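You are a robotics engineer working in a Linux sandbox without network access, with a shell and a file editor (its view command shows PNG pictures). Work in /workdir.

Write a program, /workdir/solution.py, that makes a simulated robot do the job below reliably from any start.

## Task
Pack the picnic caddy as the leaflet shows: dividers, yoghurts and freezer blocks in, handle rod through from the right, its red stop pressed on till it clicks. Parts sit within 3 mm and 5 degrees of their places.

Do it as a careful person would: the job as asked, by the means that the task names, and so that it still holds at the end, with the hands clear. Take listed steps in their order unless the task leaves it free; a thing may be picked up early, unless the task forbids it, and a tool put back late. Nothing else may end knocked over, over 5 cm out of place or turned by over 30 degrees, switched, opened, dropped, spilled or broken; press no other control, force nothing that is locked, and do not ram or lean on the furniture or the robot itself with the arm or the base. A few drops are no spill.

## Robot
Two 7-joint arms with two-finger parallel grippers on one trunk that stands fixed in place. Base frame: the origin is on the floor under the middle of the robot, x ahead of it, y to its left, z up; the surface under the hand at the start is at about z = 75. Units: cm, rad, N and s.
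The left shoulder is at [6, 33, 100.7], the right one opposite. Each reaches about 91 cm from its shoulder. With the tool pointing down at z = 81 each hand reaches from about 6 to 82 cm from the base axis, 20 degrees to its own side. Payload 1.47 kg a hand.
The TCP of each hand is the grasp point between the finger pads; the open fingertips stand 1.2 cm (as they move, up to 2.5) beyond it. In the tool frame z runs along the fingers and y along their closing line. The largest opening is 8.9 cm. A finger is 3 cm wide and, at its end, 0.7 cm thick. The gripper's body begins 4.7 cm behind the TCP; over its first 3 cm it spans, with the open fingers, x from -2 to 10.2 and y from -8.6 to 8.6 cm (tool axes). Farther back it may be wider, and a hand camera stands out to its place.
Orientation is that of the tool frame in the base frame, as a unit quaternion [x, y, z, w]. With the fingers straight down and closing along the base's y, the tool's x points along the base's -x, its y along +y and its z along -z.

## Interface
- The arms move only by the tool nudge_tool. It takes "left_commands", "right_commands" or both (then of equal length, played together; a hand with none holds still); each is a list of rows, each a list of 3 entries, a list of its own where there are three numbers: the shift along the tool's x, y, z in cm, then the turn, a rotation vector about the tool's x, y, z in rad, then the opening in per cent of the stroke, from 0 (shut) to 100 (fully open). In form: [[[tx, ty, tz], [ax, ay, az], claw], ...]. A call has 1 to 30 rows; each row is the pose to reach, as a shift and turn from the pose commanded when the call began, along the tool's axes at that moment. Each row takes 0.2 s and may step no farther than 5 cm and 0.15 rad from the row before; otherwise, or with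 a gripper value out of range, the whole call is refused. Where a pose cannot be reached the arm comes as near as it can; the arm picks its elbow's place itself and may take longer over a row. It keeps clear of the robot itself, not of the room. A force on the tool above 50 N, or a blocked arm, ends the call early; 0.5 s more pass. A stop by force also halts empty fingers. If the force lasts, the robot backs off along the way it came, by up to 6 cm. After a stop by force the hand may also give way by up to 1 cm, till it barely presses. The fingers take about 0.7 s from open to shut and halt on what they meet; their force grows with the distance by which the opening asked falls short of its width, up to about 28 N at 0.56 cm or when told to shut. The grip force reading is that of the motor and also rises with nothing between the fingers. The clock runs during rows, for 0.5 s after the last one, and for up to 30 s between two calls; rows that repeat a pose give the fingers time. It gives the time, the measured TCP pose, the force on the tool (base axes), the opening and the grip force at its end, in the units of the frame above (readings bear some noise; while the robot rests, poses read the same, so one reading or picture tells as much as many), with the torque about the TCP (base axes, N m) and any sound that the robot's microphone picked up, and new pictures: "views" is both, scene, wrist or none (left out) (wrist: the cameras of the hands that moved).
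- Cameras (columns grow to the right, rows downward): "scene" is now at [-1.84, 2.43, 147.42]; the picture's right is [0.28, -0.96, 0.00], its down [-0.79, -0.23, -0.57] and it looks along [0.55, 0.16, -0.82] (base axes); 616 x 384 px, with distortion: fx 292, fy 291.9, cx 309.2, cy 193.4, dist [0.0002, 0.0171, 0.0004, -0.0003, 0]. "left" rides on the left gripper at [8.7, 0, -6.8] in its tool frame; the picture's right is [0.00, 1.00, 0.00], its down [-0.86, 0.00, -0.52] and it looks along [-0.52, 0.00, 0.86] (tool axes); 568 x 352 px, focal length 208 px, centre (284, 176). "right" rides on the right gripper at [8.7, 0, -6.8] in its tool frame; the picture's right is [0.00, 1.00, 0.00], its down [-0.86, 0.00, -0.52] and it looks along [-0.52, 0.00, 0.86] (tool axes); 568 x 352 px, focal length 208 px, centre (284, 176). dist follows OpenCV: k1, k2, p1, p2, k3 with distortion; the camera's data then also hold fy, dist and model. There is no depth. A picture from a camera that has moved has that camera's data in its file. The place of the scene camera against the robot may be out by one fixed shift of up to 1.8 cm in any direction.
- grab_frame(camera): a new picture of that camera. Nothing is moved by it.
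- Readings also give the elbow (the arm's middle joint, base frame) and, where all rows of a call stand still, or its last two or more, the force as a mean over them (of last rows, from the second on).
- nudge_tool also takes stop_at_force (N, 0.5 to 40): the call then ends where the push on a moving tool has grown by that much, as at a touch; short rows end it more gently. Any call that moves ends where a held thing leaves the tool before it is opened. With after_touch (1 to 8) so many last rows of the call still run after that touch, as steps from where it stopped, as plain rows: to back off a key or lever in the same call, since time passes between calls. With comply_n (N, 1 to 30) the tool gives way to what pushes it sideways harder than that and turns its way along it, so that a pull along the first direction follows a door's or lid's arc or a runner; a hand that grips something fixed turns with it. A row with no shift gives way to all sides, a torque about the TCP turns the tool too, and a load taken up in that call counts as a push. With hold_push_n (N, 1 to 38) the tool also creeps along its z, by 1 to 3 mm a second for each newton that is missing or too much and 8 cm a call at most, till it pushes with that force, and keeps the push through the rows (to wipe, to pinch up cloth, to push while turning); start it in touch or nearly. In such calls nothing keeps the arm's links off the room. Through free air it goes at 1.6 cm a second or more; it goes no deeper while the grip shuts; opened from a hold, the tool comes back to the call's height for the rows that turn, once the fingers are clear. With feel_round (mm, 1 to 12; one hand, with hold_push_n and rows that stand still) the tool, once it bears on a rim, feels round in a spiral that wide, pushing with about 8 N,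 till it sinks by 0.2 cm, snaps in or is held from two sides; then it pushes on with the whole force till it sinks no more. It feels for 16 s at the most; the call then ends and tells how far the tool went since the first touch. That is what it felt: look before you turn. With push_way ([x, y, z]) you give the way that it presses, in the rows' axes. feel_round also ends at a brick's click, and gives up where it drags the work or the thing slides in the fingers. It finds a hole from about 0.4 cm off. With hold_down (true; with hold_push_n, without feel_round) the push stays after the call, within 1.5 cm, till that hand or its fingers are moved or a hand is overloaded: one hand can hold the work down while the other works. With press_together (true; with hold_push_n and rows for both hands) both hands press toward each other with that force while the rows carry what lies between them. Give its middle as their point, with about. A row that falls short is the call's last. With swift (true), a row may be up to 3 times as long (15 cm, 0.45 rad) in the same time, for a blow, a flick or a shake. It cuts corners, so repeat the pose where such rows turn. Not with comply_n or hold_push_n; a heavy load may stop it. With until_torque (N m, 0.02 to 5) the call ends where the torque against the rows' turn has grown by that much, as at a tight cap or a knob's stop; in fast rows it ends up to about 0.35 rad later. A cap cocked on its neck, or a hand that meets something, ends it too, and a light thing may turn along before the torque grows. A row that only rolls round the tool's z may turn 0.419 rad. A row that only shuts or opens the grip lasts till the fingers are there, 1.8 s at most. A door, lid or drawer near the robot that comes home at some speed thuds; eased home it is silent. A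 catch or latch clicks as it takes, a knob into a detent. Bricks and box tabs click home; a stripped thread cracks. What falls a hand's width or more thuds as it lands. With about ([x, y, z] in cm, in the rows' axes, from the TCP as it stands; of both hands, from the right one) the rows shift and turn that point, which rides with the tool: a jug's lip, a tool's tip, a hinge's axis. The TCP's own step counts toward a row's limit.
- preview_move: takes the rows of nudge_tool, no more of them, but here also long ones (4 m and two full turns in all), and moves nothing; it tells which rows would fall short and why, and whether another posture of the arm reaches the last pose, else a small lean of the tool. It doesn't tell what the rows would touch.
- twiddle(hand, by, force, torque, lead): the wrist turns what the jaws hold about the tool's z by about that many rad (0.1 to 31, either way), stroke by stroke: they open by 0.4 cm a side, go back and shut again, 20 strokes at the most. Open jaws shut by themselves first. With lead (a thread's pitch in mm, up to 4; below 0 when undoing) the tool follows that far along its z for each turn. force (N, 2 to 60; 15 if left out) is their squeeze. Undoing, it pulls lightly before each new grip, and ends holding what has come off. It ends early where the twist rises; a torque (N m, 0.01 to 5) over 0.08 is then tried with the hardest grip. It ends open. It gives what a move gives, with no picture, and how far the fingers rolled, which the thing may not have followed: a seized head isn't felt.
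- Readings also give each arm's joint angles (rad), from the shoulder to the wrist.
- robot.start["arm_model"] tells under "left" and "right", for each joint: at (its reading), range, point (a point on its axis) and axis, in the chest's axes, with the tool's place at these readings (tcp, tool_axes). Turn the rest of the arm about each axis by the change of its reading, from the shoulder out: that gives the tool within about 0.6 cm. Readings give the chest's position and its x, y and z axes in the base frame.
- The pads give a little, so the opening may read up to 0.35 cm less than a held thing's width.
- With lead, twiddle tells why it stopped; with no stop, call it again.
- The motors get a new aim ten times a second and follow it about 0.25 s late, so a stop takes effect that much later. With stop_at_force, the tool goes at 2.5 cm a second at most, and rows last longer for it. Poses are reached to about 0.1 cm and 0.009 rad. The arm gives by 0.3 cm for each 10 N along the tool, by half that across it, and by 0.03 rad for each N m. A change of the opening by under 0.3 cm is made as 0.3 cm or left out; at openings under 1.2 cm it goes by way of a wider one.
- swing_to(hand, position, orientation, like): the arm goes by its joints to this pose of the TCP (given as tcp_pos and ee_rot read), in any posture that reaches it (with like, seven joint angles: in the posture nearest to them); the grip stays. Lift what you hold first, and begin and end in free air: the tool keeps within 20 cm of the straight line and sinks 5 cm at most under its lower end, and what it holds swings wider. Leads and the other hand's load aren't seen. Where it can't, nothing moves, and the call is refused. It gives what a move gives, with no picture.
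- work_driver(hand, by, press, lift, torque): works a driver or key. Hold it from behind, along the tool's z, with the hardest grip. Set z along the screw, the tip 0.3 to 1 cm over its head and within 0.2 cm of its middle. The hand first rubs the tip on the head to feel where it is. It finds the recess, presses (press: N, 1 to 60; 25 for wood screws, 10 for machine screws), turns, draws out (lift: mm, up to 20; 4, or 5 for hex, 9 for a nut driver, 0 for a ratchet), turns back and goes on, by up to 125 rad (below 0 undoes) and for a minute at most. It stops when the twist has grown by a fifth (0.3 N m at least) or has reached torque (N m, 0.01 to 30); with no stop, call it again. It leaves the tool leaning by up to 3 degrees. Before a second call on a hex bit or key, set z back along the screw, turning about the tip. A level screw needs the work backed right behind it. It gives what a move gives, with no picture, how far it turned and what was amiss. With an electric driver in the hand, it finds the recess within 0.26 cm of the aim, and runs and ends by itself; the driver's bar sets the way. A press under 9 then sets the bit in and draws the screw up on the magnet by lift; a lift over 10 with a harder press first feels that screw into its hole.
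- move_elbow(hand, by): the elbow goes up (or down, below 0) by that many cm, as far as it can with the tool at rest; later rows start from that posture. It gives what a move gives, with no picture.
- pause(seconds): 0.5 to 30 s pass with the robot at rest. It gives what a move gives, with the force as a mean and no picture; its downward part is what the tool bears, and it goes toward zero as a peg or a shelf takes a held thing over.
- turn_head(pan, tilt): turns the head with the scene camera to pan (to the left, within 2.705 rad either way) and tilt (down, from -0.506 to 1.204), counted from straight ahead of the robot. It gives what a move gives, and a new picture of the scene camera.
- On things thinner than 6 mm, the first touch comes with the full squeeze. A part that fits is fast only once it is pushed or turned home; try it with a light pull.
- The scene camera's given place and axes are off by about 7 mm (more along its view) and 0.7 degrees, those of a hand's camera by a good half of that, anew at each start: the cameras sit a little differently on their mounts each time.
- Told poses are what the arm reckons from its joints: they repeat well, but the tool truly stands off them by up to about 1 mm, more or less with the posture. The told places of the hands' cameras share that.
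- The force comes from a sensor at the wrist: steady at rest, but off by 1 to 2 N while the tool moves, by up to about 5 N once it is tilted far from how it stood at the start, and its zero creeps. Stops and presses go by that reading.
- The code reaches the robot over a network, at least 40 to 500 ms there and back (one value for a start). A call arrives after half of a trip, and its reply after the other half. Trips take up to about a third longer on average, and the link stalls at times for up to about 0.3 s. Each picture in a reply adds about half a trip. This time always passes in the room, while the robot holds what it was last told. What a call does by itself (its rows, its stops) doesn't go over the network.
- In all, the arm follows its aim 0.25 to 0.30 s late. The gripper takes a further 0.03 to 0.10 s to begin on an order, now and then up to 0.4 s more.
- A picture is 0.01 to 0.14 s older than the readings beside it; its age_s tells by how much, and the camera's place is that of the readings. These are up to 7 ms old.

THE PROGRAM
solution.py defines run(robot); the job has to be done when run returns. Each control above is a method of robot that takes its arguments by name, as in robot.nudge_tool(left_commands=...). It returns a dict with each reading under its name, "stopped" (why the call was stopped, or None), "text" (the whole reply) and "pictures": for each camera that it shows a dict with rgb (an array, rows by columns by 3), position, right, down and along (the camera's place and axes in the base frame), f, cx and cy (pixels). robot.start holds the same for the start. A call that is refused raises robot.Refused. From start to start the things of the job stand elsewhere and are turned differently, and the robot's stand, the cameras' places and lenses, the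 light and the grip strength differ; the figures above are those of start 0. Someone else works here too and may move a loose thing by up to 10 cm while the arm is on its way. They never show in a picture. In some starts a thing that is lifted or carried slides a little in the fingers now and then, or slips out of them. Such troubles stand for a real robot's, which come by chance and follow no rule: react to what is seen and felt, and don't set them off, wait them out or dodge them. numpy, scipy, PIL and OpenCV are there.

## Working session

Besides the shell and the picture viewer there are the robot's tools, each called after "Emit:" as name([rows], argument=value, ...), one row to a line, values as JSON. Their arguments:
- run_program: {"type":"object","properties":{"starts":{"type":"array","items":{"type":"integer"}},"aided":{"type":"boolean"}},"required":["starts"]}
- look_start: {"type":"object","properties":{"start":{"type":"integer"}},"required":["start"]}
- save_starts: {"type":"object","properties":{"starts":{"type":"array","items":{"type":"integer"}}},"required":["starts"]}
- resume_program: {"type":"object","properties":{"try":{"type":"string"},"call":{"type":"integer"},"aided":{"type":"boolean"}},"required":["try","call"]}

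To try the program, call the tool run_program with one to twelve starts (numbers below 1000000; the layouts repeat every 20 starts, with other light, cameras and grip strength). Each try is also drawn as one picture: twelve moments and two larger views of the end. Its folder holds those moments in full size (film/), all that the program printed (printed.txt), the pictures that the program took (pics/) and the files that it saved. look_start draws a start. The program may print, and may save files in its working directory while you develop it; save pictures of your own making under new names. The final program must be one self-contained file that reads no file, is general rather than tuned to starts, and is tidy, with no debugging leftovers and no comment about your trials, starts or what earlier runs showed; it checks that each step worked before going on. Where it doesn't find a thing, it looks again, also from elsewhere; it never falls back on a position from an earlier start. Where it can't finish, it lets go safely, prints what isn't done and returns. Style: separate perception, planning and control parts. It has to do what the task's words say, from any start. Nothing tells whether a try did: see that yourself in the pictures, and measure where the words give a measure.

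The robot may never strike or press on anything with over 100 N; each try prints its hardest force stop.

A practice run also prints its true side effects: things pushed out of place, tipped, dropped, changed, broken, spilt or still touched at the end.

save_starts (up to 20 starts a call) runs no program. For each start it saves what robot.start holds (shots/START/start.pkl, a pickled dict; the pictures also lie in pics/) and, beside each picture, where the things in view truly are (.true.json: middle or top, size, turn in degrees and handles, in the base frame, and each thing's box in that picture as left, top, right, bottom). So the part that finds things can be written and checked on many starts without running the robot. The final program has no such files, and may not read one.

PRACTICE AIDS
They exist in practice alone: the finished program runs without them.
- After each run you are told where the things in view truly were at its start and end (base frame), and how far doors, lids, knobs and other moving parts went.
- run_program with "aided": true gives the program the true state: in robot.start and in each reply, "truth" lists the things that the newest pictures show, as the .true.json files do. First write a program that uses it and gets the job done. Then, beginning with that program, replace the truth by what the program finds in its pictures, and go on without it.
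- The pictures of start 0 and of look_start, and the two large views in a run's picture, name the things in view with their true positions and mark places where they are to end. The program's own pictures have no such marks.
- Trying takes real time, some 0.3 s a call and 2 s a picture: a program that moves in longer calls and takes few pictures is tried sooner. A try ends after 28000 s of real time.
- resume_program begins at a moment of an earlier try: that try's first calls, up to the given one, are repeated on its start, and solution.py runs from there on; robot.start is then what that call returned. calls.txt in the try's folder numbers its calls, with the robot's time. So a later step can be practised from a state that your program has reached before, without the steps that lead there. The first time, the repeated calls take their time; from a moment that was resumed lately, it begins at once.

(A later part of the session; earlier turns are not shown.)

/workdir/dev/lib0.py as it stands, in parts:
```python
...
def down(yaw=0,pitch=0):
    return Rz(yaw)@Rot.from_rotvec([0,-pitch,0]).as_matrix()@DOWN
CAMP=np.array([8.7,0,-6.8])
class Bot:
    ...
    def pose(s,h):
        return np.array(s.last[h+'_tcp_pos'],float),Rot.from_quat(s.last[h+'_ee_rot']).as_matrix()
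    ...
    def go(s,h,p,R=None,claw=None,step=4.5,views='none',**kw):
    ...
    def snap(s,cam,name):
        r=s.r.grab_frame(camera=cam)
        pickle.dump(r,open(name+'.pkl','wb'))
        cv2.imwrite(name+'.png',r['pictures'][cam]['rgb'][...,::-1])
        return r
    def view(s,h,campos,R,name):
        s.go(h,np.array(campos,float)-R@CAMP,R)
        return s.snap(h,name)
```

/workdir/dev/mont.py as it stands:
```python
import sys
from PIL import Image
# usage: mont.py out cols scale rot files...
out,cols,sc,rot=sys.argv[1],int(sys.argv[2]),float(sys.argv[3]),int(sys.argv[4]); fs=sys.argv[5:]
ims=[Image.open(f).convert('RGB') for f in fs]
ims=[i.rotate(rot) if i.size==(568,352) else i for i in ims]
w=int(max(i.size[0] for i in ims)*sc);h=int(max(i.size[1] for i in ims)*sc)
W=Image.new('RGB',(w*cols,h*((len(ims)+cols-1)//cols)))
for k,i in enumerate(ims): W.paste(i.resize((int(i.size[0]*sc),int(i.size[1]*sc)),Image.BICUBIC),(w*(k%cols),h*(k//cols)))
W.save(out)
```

View /workdir/m0.png

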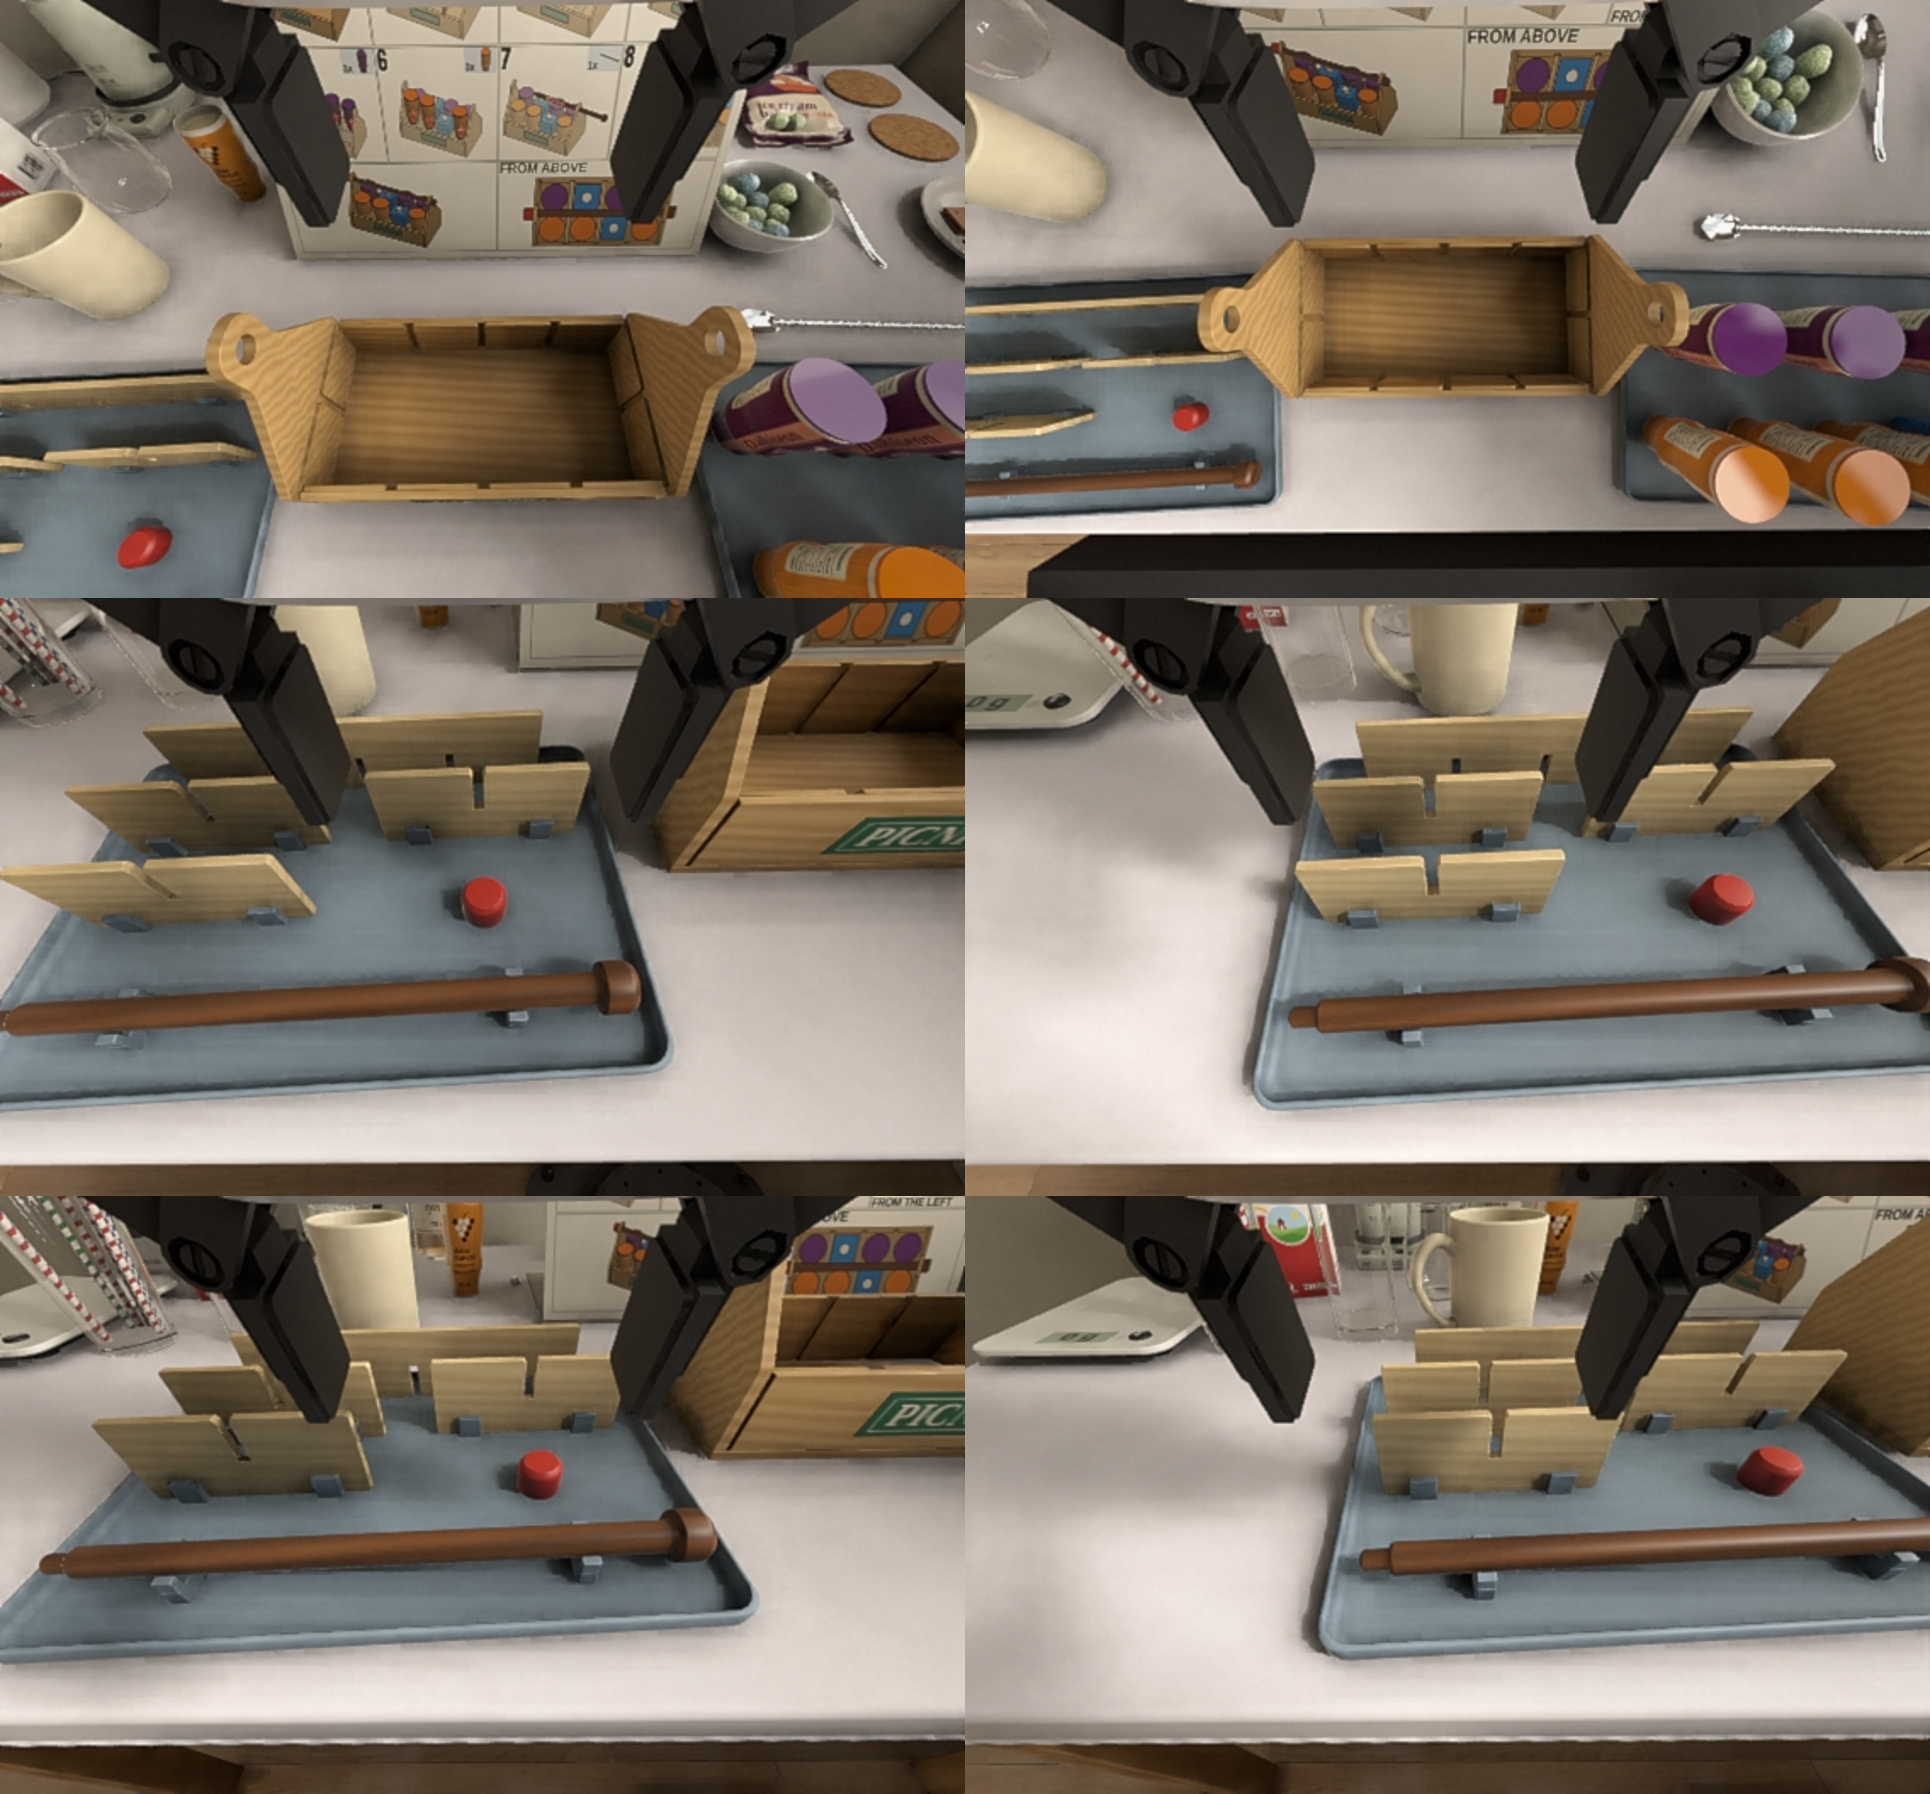

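View /workdir/runs/002_start14/film.png

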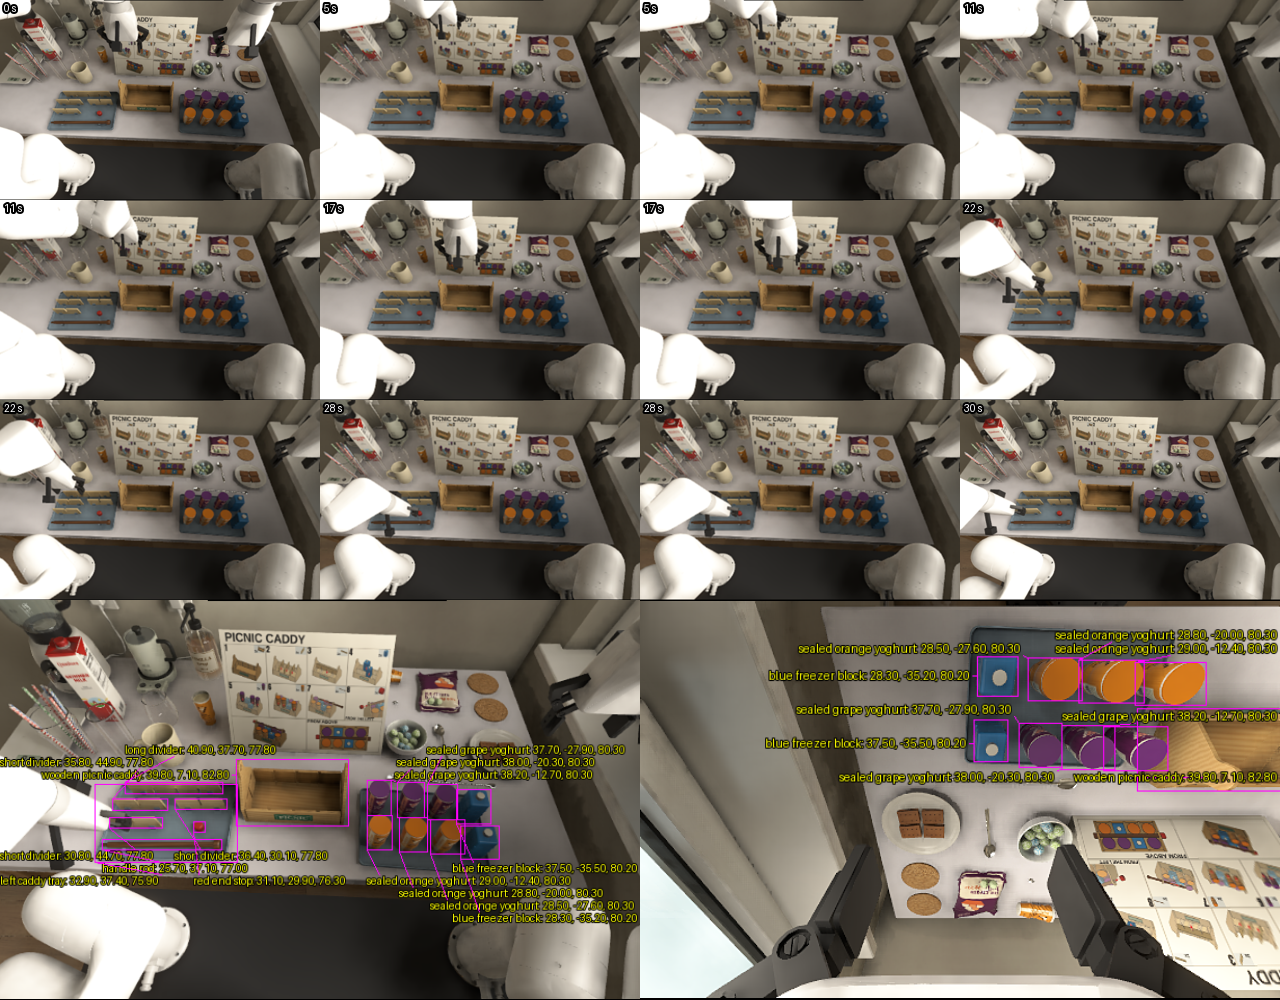

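```bash
cd /workdir; python3 - <<'E'
import pickle,cv2,numpy as np
for s in range(20):
    st=pickle.load(open(f'shots/{s}/start.pkl','rb'))
    o=[]
    for c in['left','right','scene']:
        p=st['pictures'][c]; g=cv2.cvtColor(p['rgb'],cv2.COLOR_RGB2GRAY)
        o.append(f"{c} {p['rgb'].shape[:2]} f{p['f']} {p['cx']},{p['cy']} {p.get('dist') if c!='scene' else ''} sh{cv2.Laplacian(cv2.GaussianBlur(g,(0,0),.8),cv2.CV_32F).std():.1f}")
    from scipy.spatial.transform import Rotation as Rot
    R=Rot.from_quat(st['left_ee_rot']).as_matrix(); p=st['pictures']['left']
    print(s,' | '.join(o),np.round(R.T@(p['position']-st['left_tcp_pos']),2),np.round(R.T@p['along'],3))
E
cat dev/lib0.py > solution.py; cat >> solution.py <<'E'
def run(robot):
    b=Bot(robot)
    # gripper pictures: left hand seen by right camera
    b.go('right',[40,-25,110])
    b.go('left',[45,12,106])
    b.go('right',[32,-25,106],down(-0.0,0.0))
    # right camera looks along +y at the left hand
    Rr=down(np.radians(25),0.9)
    b.view('right',[24,-8,108],Rr,'g_a')
    for c in [100,55,28,8,0]:
        b.go('left',[45,12,106],down(np.radians(45)),claw=c)
        b.go('left',[45,12,106],claw=c)
        r=b.snap('right',f'g_{c}'); b.snap('left',f'f_{c}'); print(c,r['left_opening'] if 'left_opening' in r else None,b.last['left_opening'])
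    b.go('left',[45,12,106],down(np.radians(135)),claw=0)
    b.snap('right','g_side0')
    b.go('left',[45,12,106],down(np.radians(225)),claw=0)
    b.snap('right','g_back0')
    b.go('left',[45,12,106],claw=55)
    b.snap('right','g_back55')
    b.go('left',[45,12,106],claw=100)
    b.snap('right','g_back100')
    print(b.last['text'])
E
```

```text
0 left (352, 568) f208.4 284.0,176.0 None sh7.5 | right (352, 568) f208.4 284.0,176.0 None sh8.9 | scene (384, 616) f292.0 309.2,193.4  sh7.5 [ 8.67 -0.   -6.62] [-0.517  0.002  0.856]
1 left (352, 568) f208.4 284.0,176.0 None sh12.8 | right (352, 568) f208.4 284.0,176.0 None sh6.5 | scene (384, 616) f295.8 309.2,193.4  sh9.6 [ 8.68  0.07 -6.67] [-0.517 -0.     0.856]
2 left (352, 568) f208.4 284.0,176.0 None sh10.5 | right (352, 568) f208.4 284.0,176.0 None sh10.0 | scene (384, 616) f262.2 309.2,193.4  sh9.6 [ 8.68  0.05 -6.63] [-0.518 -0.     0.855]
3 left (352, 568) f208.4 284.0,176.0 None sh10.5 | right (352, 568) f208.4 284.0,176.0 None sh9.4 | scene (384, 616) f257.9 309.2,193.4  sh8.4 [ 8.66  0.07 -6.68] [-0.517 -0.001  0.856]
4 left (352, 568) f208.4 284.0,176.0 None sh5.4 | right (352, 568) f208.4 284.0,176.0 None sh9.6 | scene (384, 616) f257.7 309.2,193.4  sh6.2 [ 8.7   0.03 -6.66] [-0.516 -0.001  0.856]
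5 left (352, 568) f208.4 284.0,176.0 None sh9.7 | right (352, 568) f208.4 284.0,176.0 None sh7.7 | scene (384, 616) f267.4 309.2,193.4  sh7.0 [ 8.68  0.06 -6.65] [-0.516 -0.002  0.856]
6 left (352, 568) f208.4 284.0,176.0 None sh8.3 | right (352, 568) f208.4 284.0,176.0 None sh8.0 | scene (384, 616) f241.2 309.2,193.4  sh7.5 [ 8.69  0.05 -6.65] [-0.517 -0.001  0.856]
7 left (352, 568) f208.4 284.0,176.0 None sh7.4 | right (352, 568) f208.4 284.0,176.0 None sh9.0 | scene (384, 616) f238.2 309.2,193.4  sh9.7 [ 8.68  0.03 -6.65] [-0.517 -0.001  0.856]
8 left (352, 568) f208.4 284.0,176.0 None sh12.7 | right (352, 568) f208.4 284.0,176.0 None sh6.5 | scene (384, 616) f239.5 309.2,193.4  sh8.6 [ 8.65  0.05 -6.65] [-0.517 -0.001  0.856]
9 left (352, 568) f208.4 284.0,176.0 None sh9.4 | right (352, 568) f208.4 284.0,176.0 None sh9.6 | scene (384, 616) f235.9 309.2,193.4  sh9.0 [ 8.69  0.05 -6.64] [-0.517 -0.001  0.856]
10 left (352, 568) f208.4 284.0,176.0 None sh8.5 | right (352, 568) f208.4 284.0,176.0 None sh6.4 | scene (384, 616) f269.4 309.2,193.4  sh8.8 [ 8.69  0.06 -6.64] [-0.516 -0.     0.856]
11 left (352, 568) f208.4 284.0,176.0 None sh11.7 | right (352, 568) f208.4 284.0,176.0 None sh7.1 | scene (384, 616) f294.3 309.2,193.4  sh7.9 [ 8.66  0.06 -6.65] [-0.516 -0.     0.856]
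12 left (352, 568) f208.4 284.0,176.0 None sh7.9 | right (352, 568) f208.4 284.0,176.0 None sh9.6 | scene (384, 616) f260.7 309.2,193.4  sh8.9 [ 8.68  0.04 -6.67] [-0.516  0.002  0.856]
13 left (352, 568) f208.4 284.0,176.0 None sh8.8 | right (352, 568) f208.4 284.0,176.0 None sh9.0 | scene (384, 616) f280.5 309.2,193.4  sh9.2 [ 8.66  0.05 -6.63] [-0.517  0.     0.856]
14 left (352, 568) f208.4 284.0,176.0 None sh10.9 | right (352, 568) f208.4 284.0,176.0 None sh9.3 | scene (384, 616) f316.3 309.2,193.4  sh9.8 [ 8.65  0.03 -6.67] [-0.516  0.001  0.856]
15 left (352, 568) f208.4 284.0,176.0 None sh10.5 | right (352, 568) f208.4 284.0,176.0 None sh10.1 | scene (384, 616) f260.4 309.2,193.4  sh6.8 [ 8.68  0.02 -6.67] [-0.516  0.     0.856]
16 left (352, 568) f208.4 284.0,176.0 None sh13.0 | right (352, 568) f208.4 284.0,176.0 None sh8.9 | scene (384, 616) f305.7 309.2,193.4  sh8.1 [ 8.65  0.04 -6.66] [-0.516 -0.001  0.856]
17 left (352, 568) f208.4 284.0,176.0 None sh10.8 | right (352, 568) f208.4 284.0,176.0 None sh9.0 | scene (384, 616) f255.7 309.2,193.4  sh6.7 [ 8.68  0.04 -6.65] [-0.517  0.001  0.856]
18 left (352, 568) f208.4 284.0,176.0 None sh7.1 | right (352, 568) f208.4 284.0,176.0 None sh10.0 | scene (384, 616) f319.4 309.2,193.4  sh7.6 [ 8.69  0.04 -6.67] [-0.517  0.     0.856]
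19 left (352, 568) f208.4 284.0,176.0 None sh9.1 | right (352, 568) f208.4 284.0,176.0 None sh10.0 | scene (384, 616) f250.0 309.2,193.4  sh5.1 [ 8.67  0.05 -6.65] [-0.516 -0.001  0.857]
```

Emit:
run_program(starts=[14])

```text
start 14: the program ran to its end; ended at 28 s after 33 calls; force stops 0; side effects: none; picture: runs/003_start14/film.png
truly, at the start (base frame, cm): wooden picnic caddy middle [39.8, 7.1, 82.8], turned -90.0 degrees; short divider middle [35.8, 44.9, 77.8], turned -87.0 degrees; short divider middle [36.4, 30.1, 77.8], turned -87.0 degrees; short divider middle [30.8, 44.7, 77.8], turned -87.0 degrees; long divider middle [40.9, 37.7, 77.8], turned -87.0 degrees; handle rod middle [25.7, 37.1, 77.0], turned -72.0 degrees; sealed grape yoghurt middle [38.2, -12.7, 80.3], turned -92.0 degrees; sealed grape yoghurt middle [38.0, -20.3, 80.3], turned -92.0 degrees; sealed grape yoghurt middle [37.7, -27.9, 80.3], turned -92.0 degrees; blue freezer block middle [37.5, -35.5, 80.2], turned -92.0 degrees; sealed orange yoghurt middle [29.0, -12.4, 80.3], turned -92.0 degrees; sealed orange yoghurt middle [28.8, -20.0, 80.3], turned -92.0 degrees; sealed orange yoghurt middle [28.5, -27.6, 80.3], turned -92.0 degrees; blue freezer block middle [28.3, -35.2, 80.2], turned -92.0 degrees; red end stop middle [31.1, 29.9, 76.3], turned -87.0 degrees; caddy leaflet middle [65.5, 5.5, 88.3], turned -90.0 degrees
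truly, at the end (base frame, cm): wooden picnic caddy middle [39.8, 7.1, 82.8], turned -90.0 degrees; short divider middle [35.8, 44.9, 77.8], turned -87.0 degrees; short divider middle [36.4, 30.1, 77.8], turned -87.0 degrees; short divider middle [30.8, 44.7, 77.8], turned -87.0 degrees; long divider middle [40.9, 37.7, 77.8], turned -87.0 degrees; handle rod middle [25.7, 37.1, 77.0], turned -72.0 degrees; sealed grape yoghurt middle [38.2, -12.7, 80.3], turned -92.0 degrees; sealed grape yoghurt middle [38.0, -20.3, 80.3], turned -92.0 degrees; sealed grape yoghurt middle [37.7, -27.9, 80.3], turned -92.0 degrees; blue freezer block middle [37.5, -35.5, 80.2], turned -92.0 degrees; sealed orange yoghurt middle [29.0, -12.4, 80.3], turned -92.0 degrees; sealed orange yoghurt middle [28.8, -20.0, 80.3], turned -92.0 degrees; sealed orange yoghurt middle [28.5, -27.6, 80.3], turned -92.0 degrees; blue freezer block middle [28.3, -35.2, 80.2], turned -92.0 degrees; red end stop middle [31.1, 29.9, 76.3], turned -87.0 degrees; caddy leaflet middle [65.5, 5.5, 88.3], turned -90.0 degrees
100 None 8.89
55 None 4.88
28 None 2.5
8 None 0.82
0 None 0.0
clock: 27.3
left_tcp_pos: [45.04, 11.97, 106.05]
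left_ee_rot: [0.923, 0.384, 0.0, 0.0]
left_wrist_force: [0.2, 0.2, -0.2]
left_mean force: [0.16, 0.21, -0.07]
left_torque: [-0.03, 0.02, 0.01]
left_opening: 8.89
left_grip_force: 0.0
left_joint angles: [0.937, -0.136, -0.412, 1.908, -0.056, 1.358, 1.33]
left_elbow: [8.19, 33.59, 130.39]
right_tcp_pos: [33.7, -3.46, 110.59]
right_ee_rot: [-0.195, 0.88, 0.092, 0.424]
right_wrist_force: [-0.1, 0.0, -0.1]
right_mean force: [-0.1, -0.08, -0.04]
right_torque: [-0.03, 0.0, -0.01]
right_opening: 8.89
right_grip_force: 0.1
right_joint angles: [1.264, -0.805, -0.229, 2.613, -1.007, 0.757, -1.972]
right_elbow: [1.78, -50.1, 124.7]
left joints allow a turn about the tool's z of: [4.363, -1.745]
chest position: [-0.0, -0.0, 100.71]
chest axes: [[1.0, 0.0, 0.0], [0.0, 1.0, 0.0], [0.0, 0.0, 1.0]]
head pan, tilt: [0.049, 1.037]
```

```bash
cd /workdir/runs/003_start14; python3 ../../dev/mont.py ../../m0.png 3 1.0 180 g_100.png g_55.png g_0.png g_side0.png g_back0.png g_back55.png f_100.png f_55.png f_8.png; python3 -c "
import pickle
r=pickle.load(open('g_0.pkl','rb')); print(r.keys(), r['text']); print({k:v for k,v in r['pictures']['right'].items() if k!='rgb'})"; cat calls.txt | head -20; python3 -c "
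from PIL import Image; print(Image.open('film/05_'+[f for f in __import__('os').listdir('film') if f.startswith('05')][0][3:]).size)"
```

```text
dict_keys(['stopped', 'text', 'taken', 'pictures']) taken
{'position': array([ 24.01,  -7.96, 108.1 ]), 'right': array([-0.4219,  0.9067, -0.0016]), 'down': array([0.1172, 0.0564, 0.9915]), 'along': array([ 0.899 ,  0.4182, -0.13  ]), 'f': 208.4, 'cx': 284.0, 'cy': 176.0, 'age_s': 0.051}
1 0.8 s nudge_tool
2 1.7 s nudge_tool
3 2.8 s nudge_tool
4 5.2 s nudge_tool
5 5.3 s grab_frame
6 7.2 s nudge_tool
7 8.1 s nudge_tool
8 8.2 s grab_frame
9 8.4 s grab_frame
10 9.8 s nudge_tool
11 10.6 s nudge_tool
12 10.8 s grab_frame
13 11.0 s grab_frame
14 12.1 s nudge_tool
15 13.0 s nudge_tool
16 13.1 s grab_frame
17 13.3 s grab_frame
18 14.4 s nudge_tool
19 15.3 s nudge_tool
20 15.4 s grab_frame
(640, 400)
```

View /workdir/m0.png

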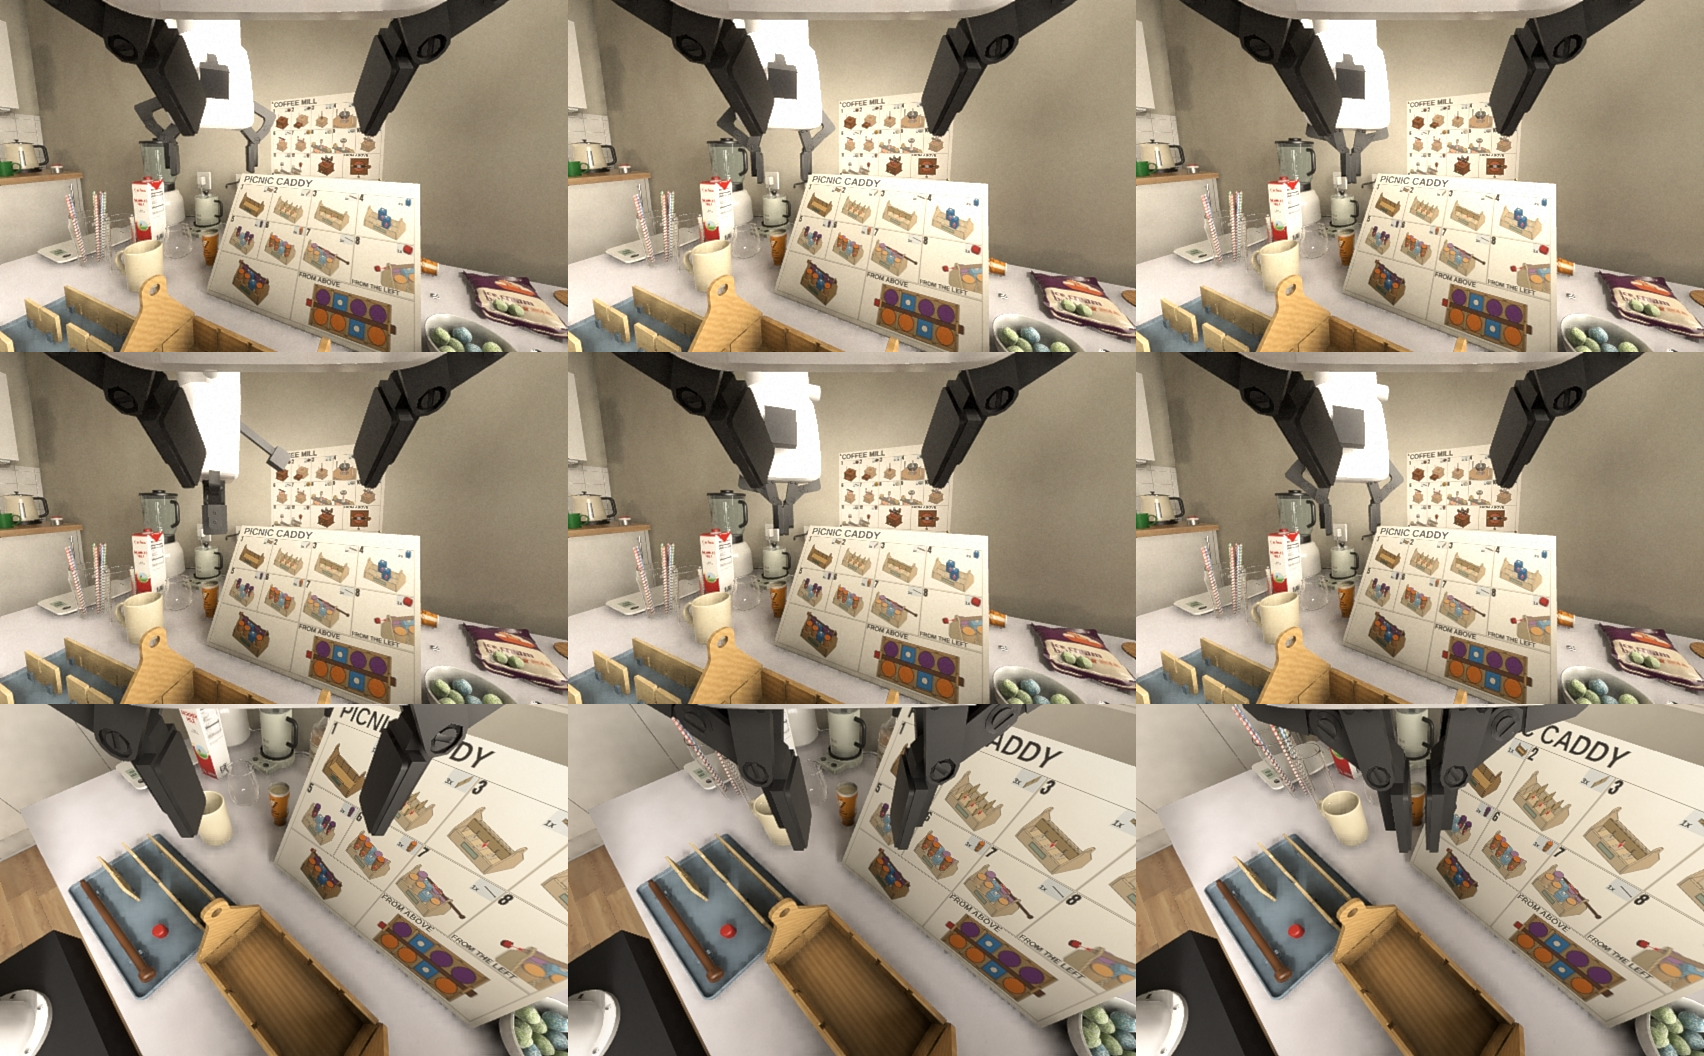

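```bash
cd /workdir; cat >> dev/lib0.py <<'E'
    def snap(s,cam,name):
        r=s.r.grab_frame(camera=cam)
        d=dict(r['pictures'][cam]); d['cam']=cam
        for h in('left','right'): d[h]=s.pose(h); d[h+'_opening']=s.last[h+'_opening']
        pickle.dump(d,open(name+'.pkl','wb'))
        cv2.imwrite(name+'.png',d['rgb'][...,::-1])
        return d
    def look(s,h,target,dist,yaw,pitch,name,off=0.25,up=None):
        # target sits `off` rad off the optical axis, away from the fingers
        R=down(np.radians(yaw),np.radians(pitch))
        a=0.543-off
        d=R@np.array([-np.sin(a),0,np.cos(a)])
        p=np.array(target,float)-dist*d-R@CAMP
        if up:
            q=s.cmd[h][0].copy(); q[2]=max(q[2],up); s.go(h,q); s.go(h,[p[0],p[1],max(up,p[2])],R)
        s.go(h,p,R)
        print(name,p,s.last[h+'_joint angles'])
        return s.snap(h,name)
E
cat dev/lib0.py > solution.py; cat >> solution.py <<'E'
def run(robot):
    b=Bot(robot)
    b.go('right',[36,-25,108])
    L=np.array([45,12,108.])
    b.go('left',L,down(np.radians(60)))
    b.go('left',L,down(np.radians(180)))
    b.go('left',L,down(np.radians(240)))
    # right camera level, looking along yaw 60
    b.look('right',L+[0,0,3.5],19,60,59,'ga',off=0.0)
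    for c in [100,58,28,8]:
        b.go('left',L,claw=c); b.go('left',L,claw=c); b.snap('right',f'g_{c}')
    b.go('left',L,down(np.radians(150)))
    b.snap('right','g_side8')
    b.go('left',L,claw=100); b.go('left',L,claw=100)
    b.snap('right','g_side100')
    b.go('left',[40,35,108],down(0))
    b.go('right',[36,-20,108],down(0))
    C=np.array([39.8,7.1,79])
    for i,(y,p,d) in enumerate([(0,0,30),(-60,0,30),(-120,0,30),(-180,-10,30),(30,10,30),(0,25,30)]):
        b.look('right',C,d,y,p,f'r{i}',up=100)
    b.look('right',[38.2,-12.7,81],16,-90,25,'y0',up=100)
    b.look('right',[29,-20,81],18,-180,-30,'y1',up=100)
    b.look('right',[37.5,-35.5,81],17,-150,25,'y2',up=100)
    b.look('right',[37.5,-35.5,85],16,0,0,'y3',up=100)
    b.go('right',[36,-40,108],down(0))
    for i,(y,p,d) in enumerate([(0,0,30),(60,0,30),(120,0,30),(180,-10,30),(0,25,30)]):
        b.look('left',C,d,y,p,f'l{i}',up=100)
    b.look('left',[45.5,7.1,80.6],15,0,0,'k0',up=100)
    b.look('left',[45.5,7.1,79],15,0,20,'k1')
    b.look('left',[34,7.1,80.6],15,0,0,'k2',up=100)
    b.look('left',[39.8,18.5,88.6],17,90,25,'k3',up=100)
    b.look('left',[39.8,18.5,80],20,90,15,'k4')
    b.look('left',[39.8,-4.5,88.6],17,270,25,'k5',up=104)
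    b.look('left',[39.8,19,86],18,270,35,'k6',up=104)
    b.go('left',[40,35,104],down(np.radians(180)))
    b.look('left',[40.9,37.7,78],18,180,15,'d0')
    b.go('left',[40,35,104],down(np.radians(90)))
    b.go('left',[40,35,104],down(0))
    b.look('left',[36.4,30.1,78],16,0,10,'d1')
    b.look('left',[25.7,26,77],14,0,-10,'d2')
    b.look('left',[25.7,48,77],14,0,-10,'d3')
    b.go('left',[40,35,104],down(0))
E
```

```text
(no output)
```

Emit:
run_program(starts=[14], aided=true)

```text
start 14: the program ran to its end; ended at 142 s after 122 calls; force stops 0; side effects: none; picture: runs/004_start14/film.png
truly, at the start (base frame, cm): wooden picnic caddy middle [39.8, 7.1, 82.8], turned -90.0 degrees; short divider middle [35.8, 44.9, 77.8], turned -87.0 degrees; short divider middle [36.4, 30.1, 77.8], turned -87.0 degrees; short divider middle [30.8, 44.7, 77.8], turned -87.0 degrees; long divider middle [40.9, 37.7, 77.8], turned -87.0 degrees; handle rod middle [25.7, 37.1, 77.0], turned -72.0 degrees; sealed grape yoghurt middle [38.2, -12.7, 80.3], turned -92.0 degrees; sealed grape yoghurt middle [38.0, -20.3, 80.3], turned -92.0 degrees; sealed grape yoghurt middle [37.7, -27.9, 80.3], turned -92.0 degrees; blue freezer block middle [37.5, -35.5, 80.2], turned -92.0 degrees; sealed orange yoghurt middle [29.0, -12.4, 80.3], turned -92.0 degrees; sealed orange yoghurt middle [28.8, -20.0, 80.3], turned -92.0 degrees; sealed orange yoghurt middle [28.5, -27.6, 80.3], turned -92.0 degrees; blue freezer block middle [28.3, -35.2, 80.2], turned -92.0 degrees; red end stop middle [31.1, 29.9, 76.3], turned -87.0 degrees; caddy leaflet middle [65.5, 5.5, 88.3], turned -90.0 degrees
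truly, at the end (base frame, cm): wooden picnic caddy middle [39.8, 7.1, 82.8], turned -90.0 degrees; short divider middle [35.8, 44.9, 77.8], turned -87.0 degrees; short divider middle [36.4, 30.1, 77.8], turned -87.0 degrees; short divider middle [30.8, 44.7, 77.8], turned -87.0 degrees; long divider middle [40.9, 37.7, 77.8], turned -87.0 degrees; handle rod middle [25.7, 37.1, 77.0], turned -72.0 degrees; sealed grape yoghurt middle [38.2, -12.7, 80.3], turned -92.0 degrees; sealed grape yoghurt middle [38.0, -20.3, 80.3], turned -92.0 degrees; sealed grape yoghurt middle [37.7, -27.9, 80.3], turned -92.0 degrees; blue freezer block middle [37.5, -35.5, 80.2], turned -92.0 degrees; sealed orange yoghurt middle [29.0, -12.4, 80.3], turned -92.0 degrees; sealed orange yoghurt middle [28.8, -20.0, 80.3], turned -92.0 degrees; sealed orange yoghurt middle [28.5, -27.6, 80.3], turned -92.0 degrees; blue freezer block middle [28.3, -35.2, 80.2], turned -92.0 degrees; red end stop middle [31.1, 29.9, 76.3], turned -87.0 degrees
, -0.106]
short left [ 30.568   7.1   100.   ] [ 9.302 15.2    4.81 ] 
short left [np.float64(49.86761501547154), np.float64(7.1), 100] [-18.808  30.3    -3.36 ] 
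short left [49.868  7.1   88.161] [-16.288  26.03   -2.261] 
k0 [49.868  7.1   88.161] [0.824, -1.628, -1.347, 2.896, -1.171, 1.292, -0.483]
short left [47.018  7.1   87.599] [-11.928  23.63   -0.959] 
k1 [47.018  7.1   87.599] [1.265, -1.307, -1.173, 2.738, -1.093, 1.393, -0.154]
short left [ 47.018   7.1   100.   ] [-14.618  28.1    -2.15 ] 
short left [np.float64(38.36761501547154), np.float64(7.1), 100] [-2.038 21.35   1.5  ] 
short left [38.368  7.1   88.161] [ 0.462 16.97   2.539] 
k2 [38.368  7.1   88.161] [1.311, -1.415, -1.206, 2.74, -1.122, 1.133, -0.122]
short left [ 38.368   7.1   100.   ] [-2.038 21.31   1.52 ] 
short left [np.float64(39.8), np.float64(17.930358893824923), 100] [-13.53   6.21   0.9 ] 
short left [39.8   17.93  98.789] [-13.3     5.77    1.011] 
k3 [39.8   17.93  98.789] [0.922, -1.218, -0.791, 2.695, -0.143, 1.382, 0.969]
short left [39.8   18.128 92.684] [-12.1     3.242   1.596] 
k4 [39.8   18.128 92.684] [0.862, -1.206, -0.763, 2.901, -0.267, 1.107, 1.011]
short left [ 39.8    18.128 104.   ] [-14.49    7.392   0.5  ] 
short left [np.float64(39.8), np.float64(-3.9303588938249217), 104] [ 4.63 40.46  0.5 ] 
short left [39.8   -3.93  98.789] [ 5.68  38.56   1.011] 
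k5 [39.8   -3.93  98.789] [1.349, -1.691, -0.96, 2.637, -1.452, 1.48, -1.669]
short left [ 39.8   -3.93 104.  ] [ 4.57 40.44  0.48] 
short left [np.float64(39.8), np.float64(22.116084457317807), 104] [-17.99    1.384   0.47 ] 
short left [39.8   22.116 96.554] [-16.4    -1.366   1.186] 
k6 [39.8   22.116 96.554] [1.328, -1.587, 0.096, 3.105, -0.616, 1.443, -1.119]
short left [40, 35, 104] [-29.46 -17.76   0.42] 
short left [40.218 37.7   88.984] [-29.498 -21.77   12.886] 
d0 [40.218 37.7   88.984] [1.508, -1.698, 0.065, 2.939, -0.15, 1.466, -2.69]
short left [40, 35, 104] [-28.54 -14.92  12.29] 
short left [40, 35, 104] [-28.62 -14.85  12.23] 
short left [38.938 30.1   87.097] [-27.398  -9.05   16.933] 
d1 [38.938 30.1   87.097] [3.056, -1.88, -0.124, 2.62, -0.529, 2.321, -3.035]
short left [31.432 26.    82.694] [-19.872  -4.95   21.386] 
d2 [31.432 26.    82.694] [3.056, -1.878, -0.126, 2.618, -0.529, 2.323, -3.035]
short left [31.432 48.    82.694] [-19.122 -28.2    21.696] 
d3 [31.432 48.    82.694] [3.067, -1.874, -0.157, 2.595, -0.581, 2.335, -3.051]
short left [40, 35, 104] [-38.65  -1.09  19.85]
```

```bash
cd /workdir/runs/004_start14; head -c 4500 printed.txt; python3 ../../dev/mont.py ../../m0.png 3 1.0 180 g_100.png g_58.png g_28.png g_8.png g_side8.png g_side100.png
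```

```text
ga [ 40.655   4.474 115.418] [1.747, -0.705, -0.895, 2.384, -0.894, 0.281, -2.754]
r0 [ 39.835   7.1   100.921] [1.581, 0.218, -0.791, 1.724, 0.162, 1.265, -2.388]
r1 [ 39.818   7.069 100.921] [1.679, 0.241, -0.906, 1.724, 0.197, 1.271, -1.368]
r2 [ 39.782   7.069 100.921] [1.822, 0.302, -1.089, 1.721, 0.278, 1.286, -0.372]
r3 [ 35.959   7.1   100.582] [2.409, 0.051, -1.44, 1.951, -0.108, 1.089, 1.019]
r4 [ 36.533   5.214 100.595] [2.285, 1.068, -1.92, 1.976, 1.028, 1.489, 2.808]
short right [np.float64(30.567523633119098), np.float64(7.1), 100] [ 4.142 -1.3    0.46 ] 
short right [30.568  7.1   98.882] [ 4.022 -1.46   0.448] 
r5 [30.568  7.1   98.882] [2.461, 1.023, -1.901, 2.093, 0.951, 1.295, 3.053]
short right [ 30.568   7.1   100.   ] [ 4.172 -1.28   0.43 ] 
short right [np.float64(38.2), np.float64(-12.796730836956138), 100] [-3.47  18.617  0.42 ] 
short right [ 38.2   -12.797  90.444] [-3.59  18.467  8.996] 
y0 [ 38.2   -12.797  90.444] [2.459, 1.023, -1.901, 2.089, 0.951, 1.299, 3.053]
short right [ 38.2   -12.797 100.   ] [-2.08  19.187  8.8  ] 
short right [np.float64(20.751490161496807), np.float64(-20.0), 100] [17.879 23.61   8.57 ] 
short right [ 20.751 -20.     88.285] [21.169 24.12  15.345] 
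y1 [ 20.751 -20.     88.285] [1.682, 1.578, -2.306, 1.705, 1.543, 2.208, 3.063]
short right [ 20.751 -20.    100.   ] [14.409 23.14  13.13 ] 
short right [np.float64(37.993323668987486), np.float64(-35.21517944691246), 100] [-7.323 42.635 10.48 ] 
short right [ 37.993 -35.215  91.189] [-7.433 42.555 16.201] 
y2 [ 37.993 -35.215  91.189] [1.672, 1.939, -2.826, 1.944, 1.742, 2.473, 3.056]
short right [ 37.993 -35.215 100.   ] [-6.933 42.605 16.27 ] 
short right [np.float64(41.57878934983631), np.float64(-35.5), 100] [-13.949  44.26   16.37 ] 
short right [ 41.579 -35.5    93.518] [-14.299  44.14   16.432] 
y3 [ 41.579 -35.5    93.518] [1.73, 1.525, -2.559, 1.52, 1.583, 2.618, 0.49]
short right [36, -40, 108] [-2.36 50.98 13.88] 
short left [np.float64(39.835230030943094), np.float64(7.1), np.float64(100.92145124089885)] [ 0.105 15.14   3.819] 
short left [ 39.835   7.1   100.921] [ 0.115 15.17   3.839] 
l0 [ 39.835   7.1   100.921] [1.428, -0.705, -0.817, 2.189, -0.496, 1.491, -2.353]
short left [ 39.835   7.1   100.921] [ 0.115 15.17   3.839] 
short left [np.float64(39.817615015471546), np.float64(7.1305101017728285), np.float64(100.92145124089885)] [ 0.092 15.169  3.799] 
short left [ 39.818   7.131 100.921] [ 0.092 15.159  3.809] 
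l1 [ 39.818   7.131 100.921] [1.318, -0.637, -0.759, 2.196, -0.428, 1.454, -1.375]
short left [ 39.818   7.131 100.921] [ 0.092 15.159  3.809] 
short left [np.float64(39.78238498452845), np.float64(7.1305101017728285), np.float64(100.92145124089885)] [ 0.098 15.209  3.869] 
short left [ 39.782   7.131 100.921] [ 0.098 15.219  3.869] 
l2 [ 39.782   7.131 100.921] [1.316, -0.637, -0.757, 2.194, -0.426, 1.456, -0.328]
short left [ 39.782   7.131 100.921] [ 0.098 15.219  3.869] 
short left [np.float64(35.958685132591825), np.float64(7.1000000000000005), np.float64(100.58229750864385)] [ 3.921 15.25   4.208] 
short left [ 35.959   7.1   100.582] [ 3.921 15.25   4.208] 
l3 [ 35.959   7.1   100.582] [1.316, -0.637, -0.757, 2.194, -0.426, 1.456, -0.328]
short left [ 35.959   7.1   100.582] [ 3.921 15.25   4.208] 
short left [np.float64(30.567523633119098), np.float64(7.1), 100] [ 9.312 15.25   4.79 ] 
short left [30.568  7.1   98.882] [ 9.562 14.85   4.868] 
l4 [30.568  7.1   98.882] [1.648, -0.867, -0.918, 2.185, -0.651, 1.58, -0.106]
short left [ 30.568   7.1   100.   ] [ 9.302 15.2    4.81 ] 
short left [np.float64(49.86761501547154), np.float64(7.1), 100] [-18.808  30.3    -3.36 ] 
short left [49.868  7.1   88.161] [-16.288  26.03   -2.261] 
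k0 [49.868  7.1   88.161] [0.824, -1.628, -1.347, 2.896, -1.171, 1.292, -0.483]
short left [47.018  7.1   87.599] [-11.928  23.63   -0.959] 
k1 [47.018  7.1   87.599] [1.265, -1.307, -1.173, 2.738, -1.093, 1.393, -0.154]
short left [ 47.018   7.1   100.   ] [-14.618  28.1    -2.15 ] 
short left [np.float64(38.36761501547154), np.float64(7.1), 100] [-2.038 21.35   1.5  ] 
short left [38.368  7.1   88.161] [ 0.462 16.97   2.539] 
k2 [38.368  7.1   88.161] [1.311, -1.415, -1.206, 2.74, -1.122, 1.133, -0.122]
short left [ 38.368   7.1   100.   ] [-2.038 21.31   1.52 ] 
short left [np.float64(39.8), np.float64(17.930358893824923), 100] [-13.53   6.21   0.9 ] 
short left [39.8   17.93  98.789] [-13.3     5.77    1.011] 
k3 [39.8   17.93  98.789] [0.922, -1.218
```

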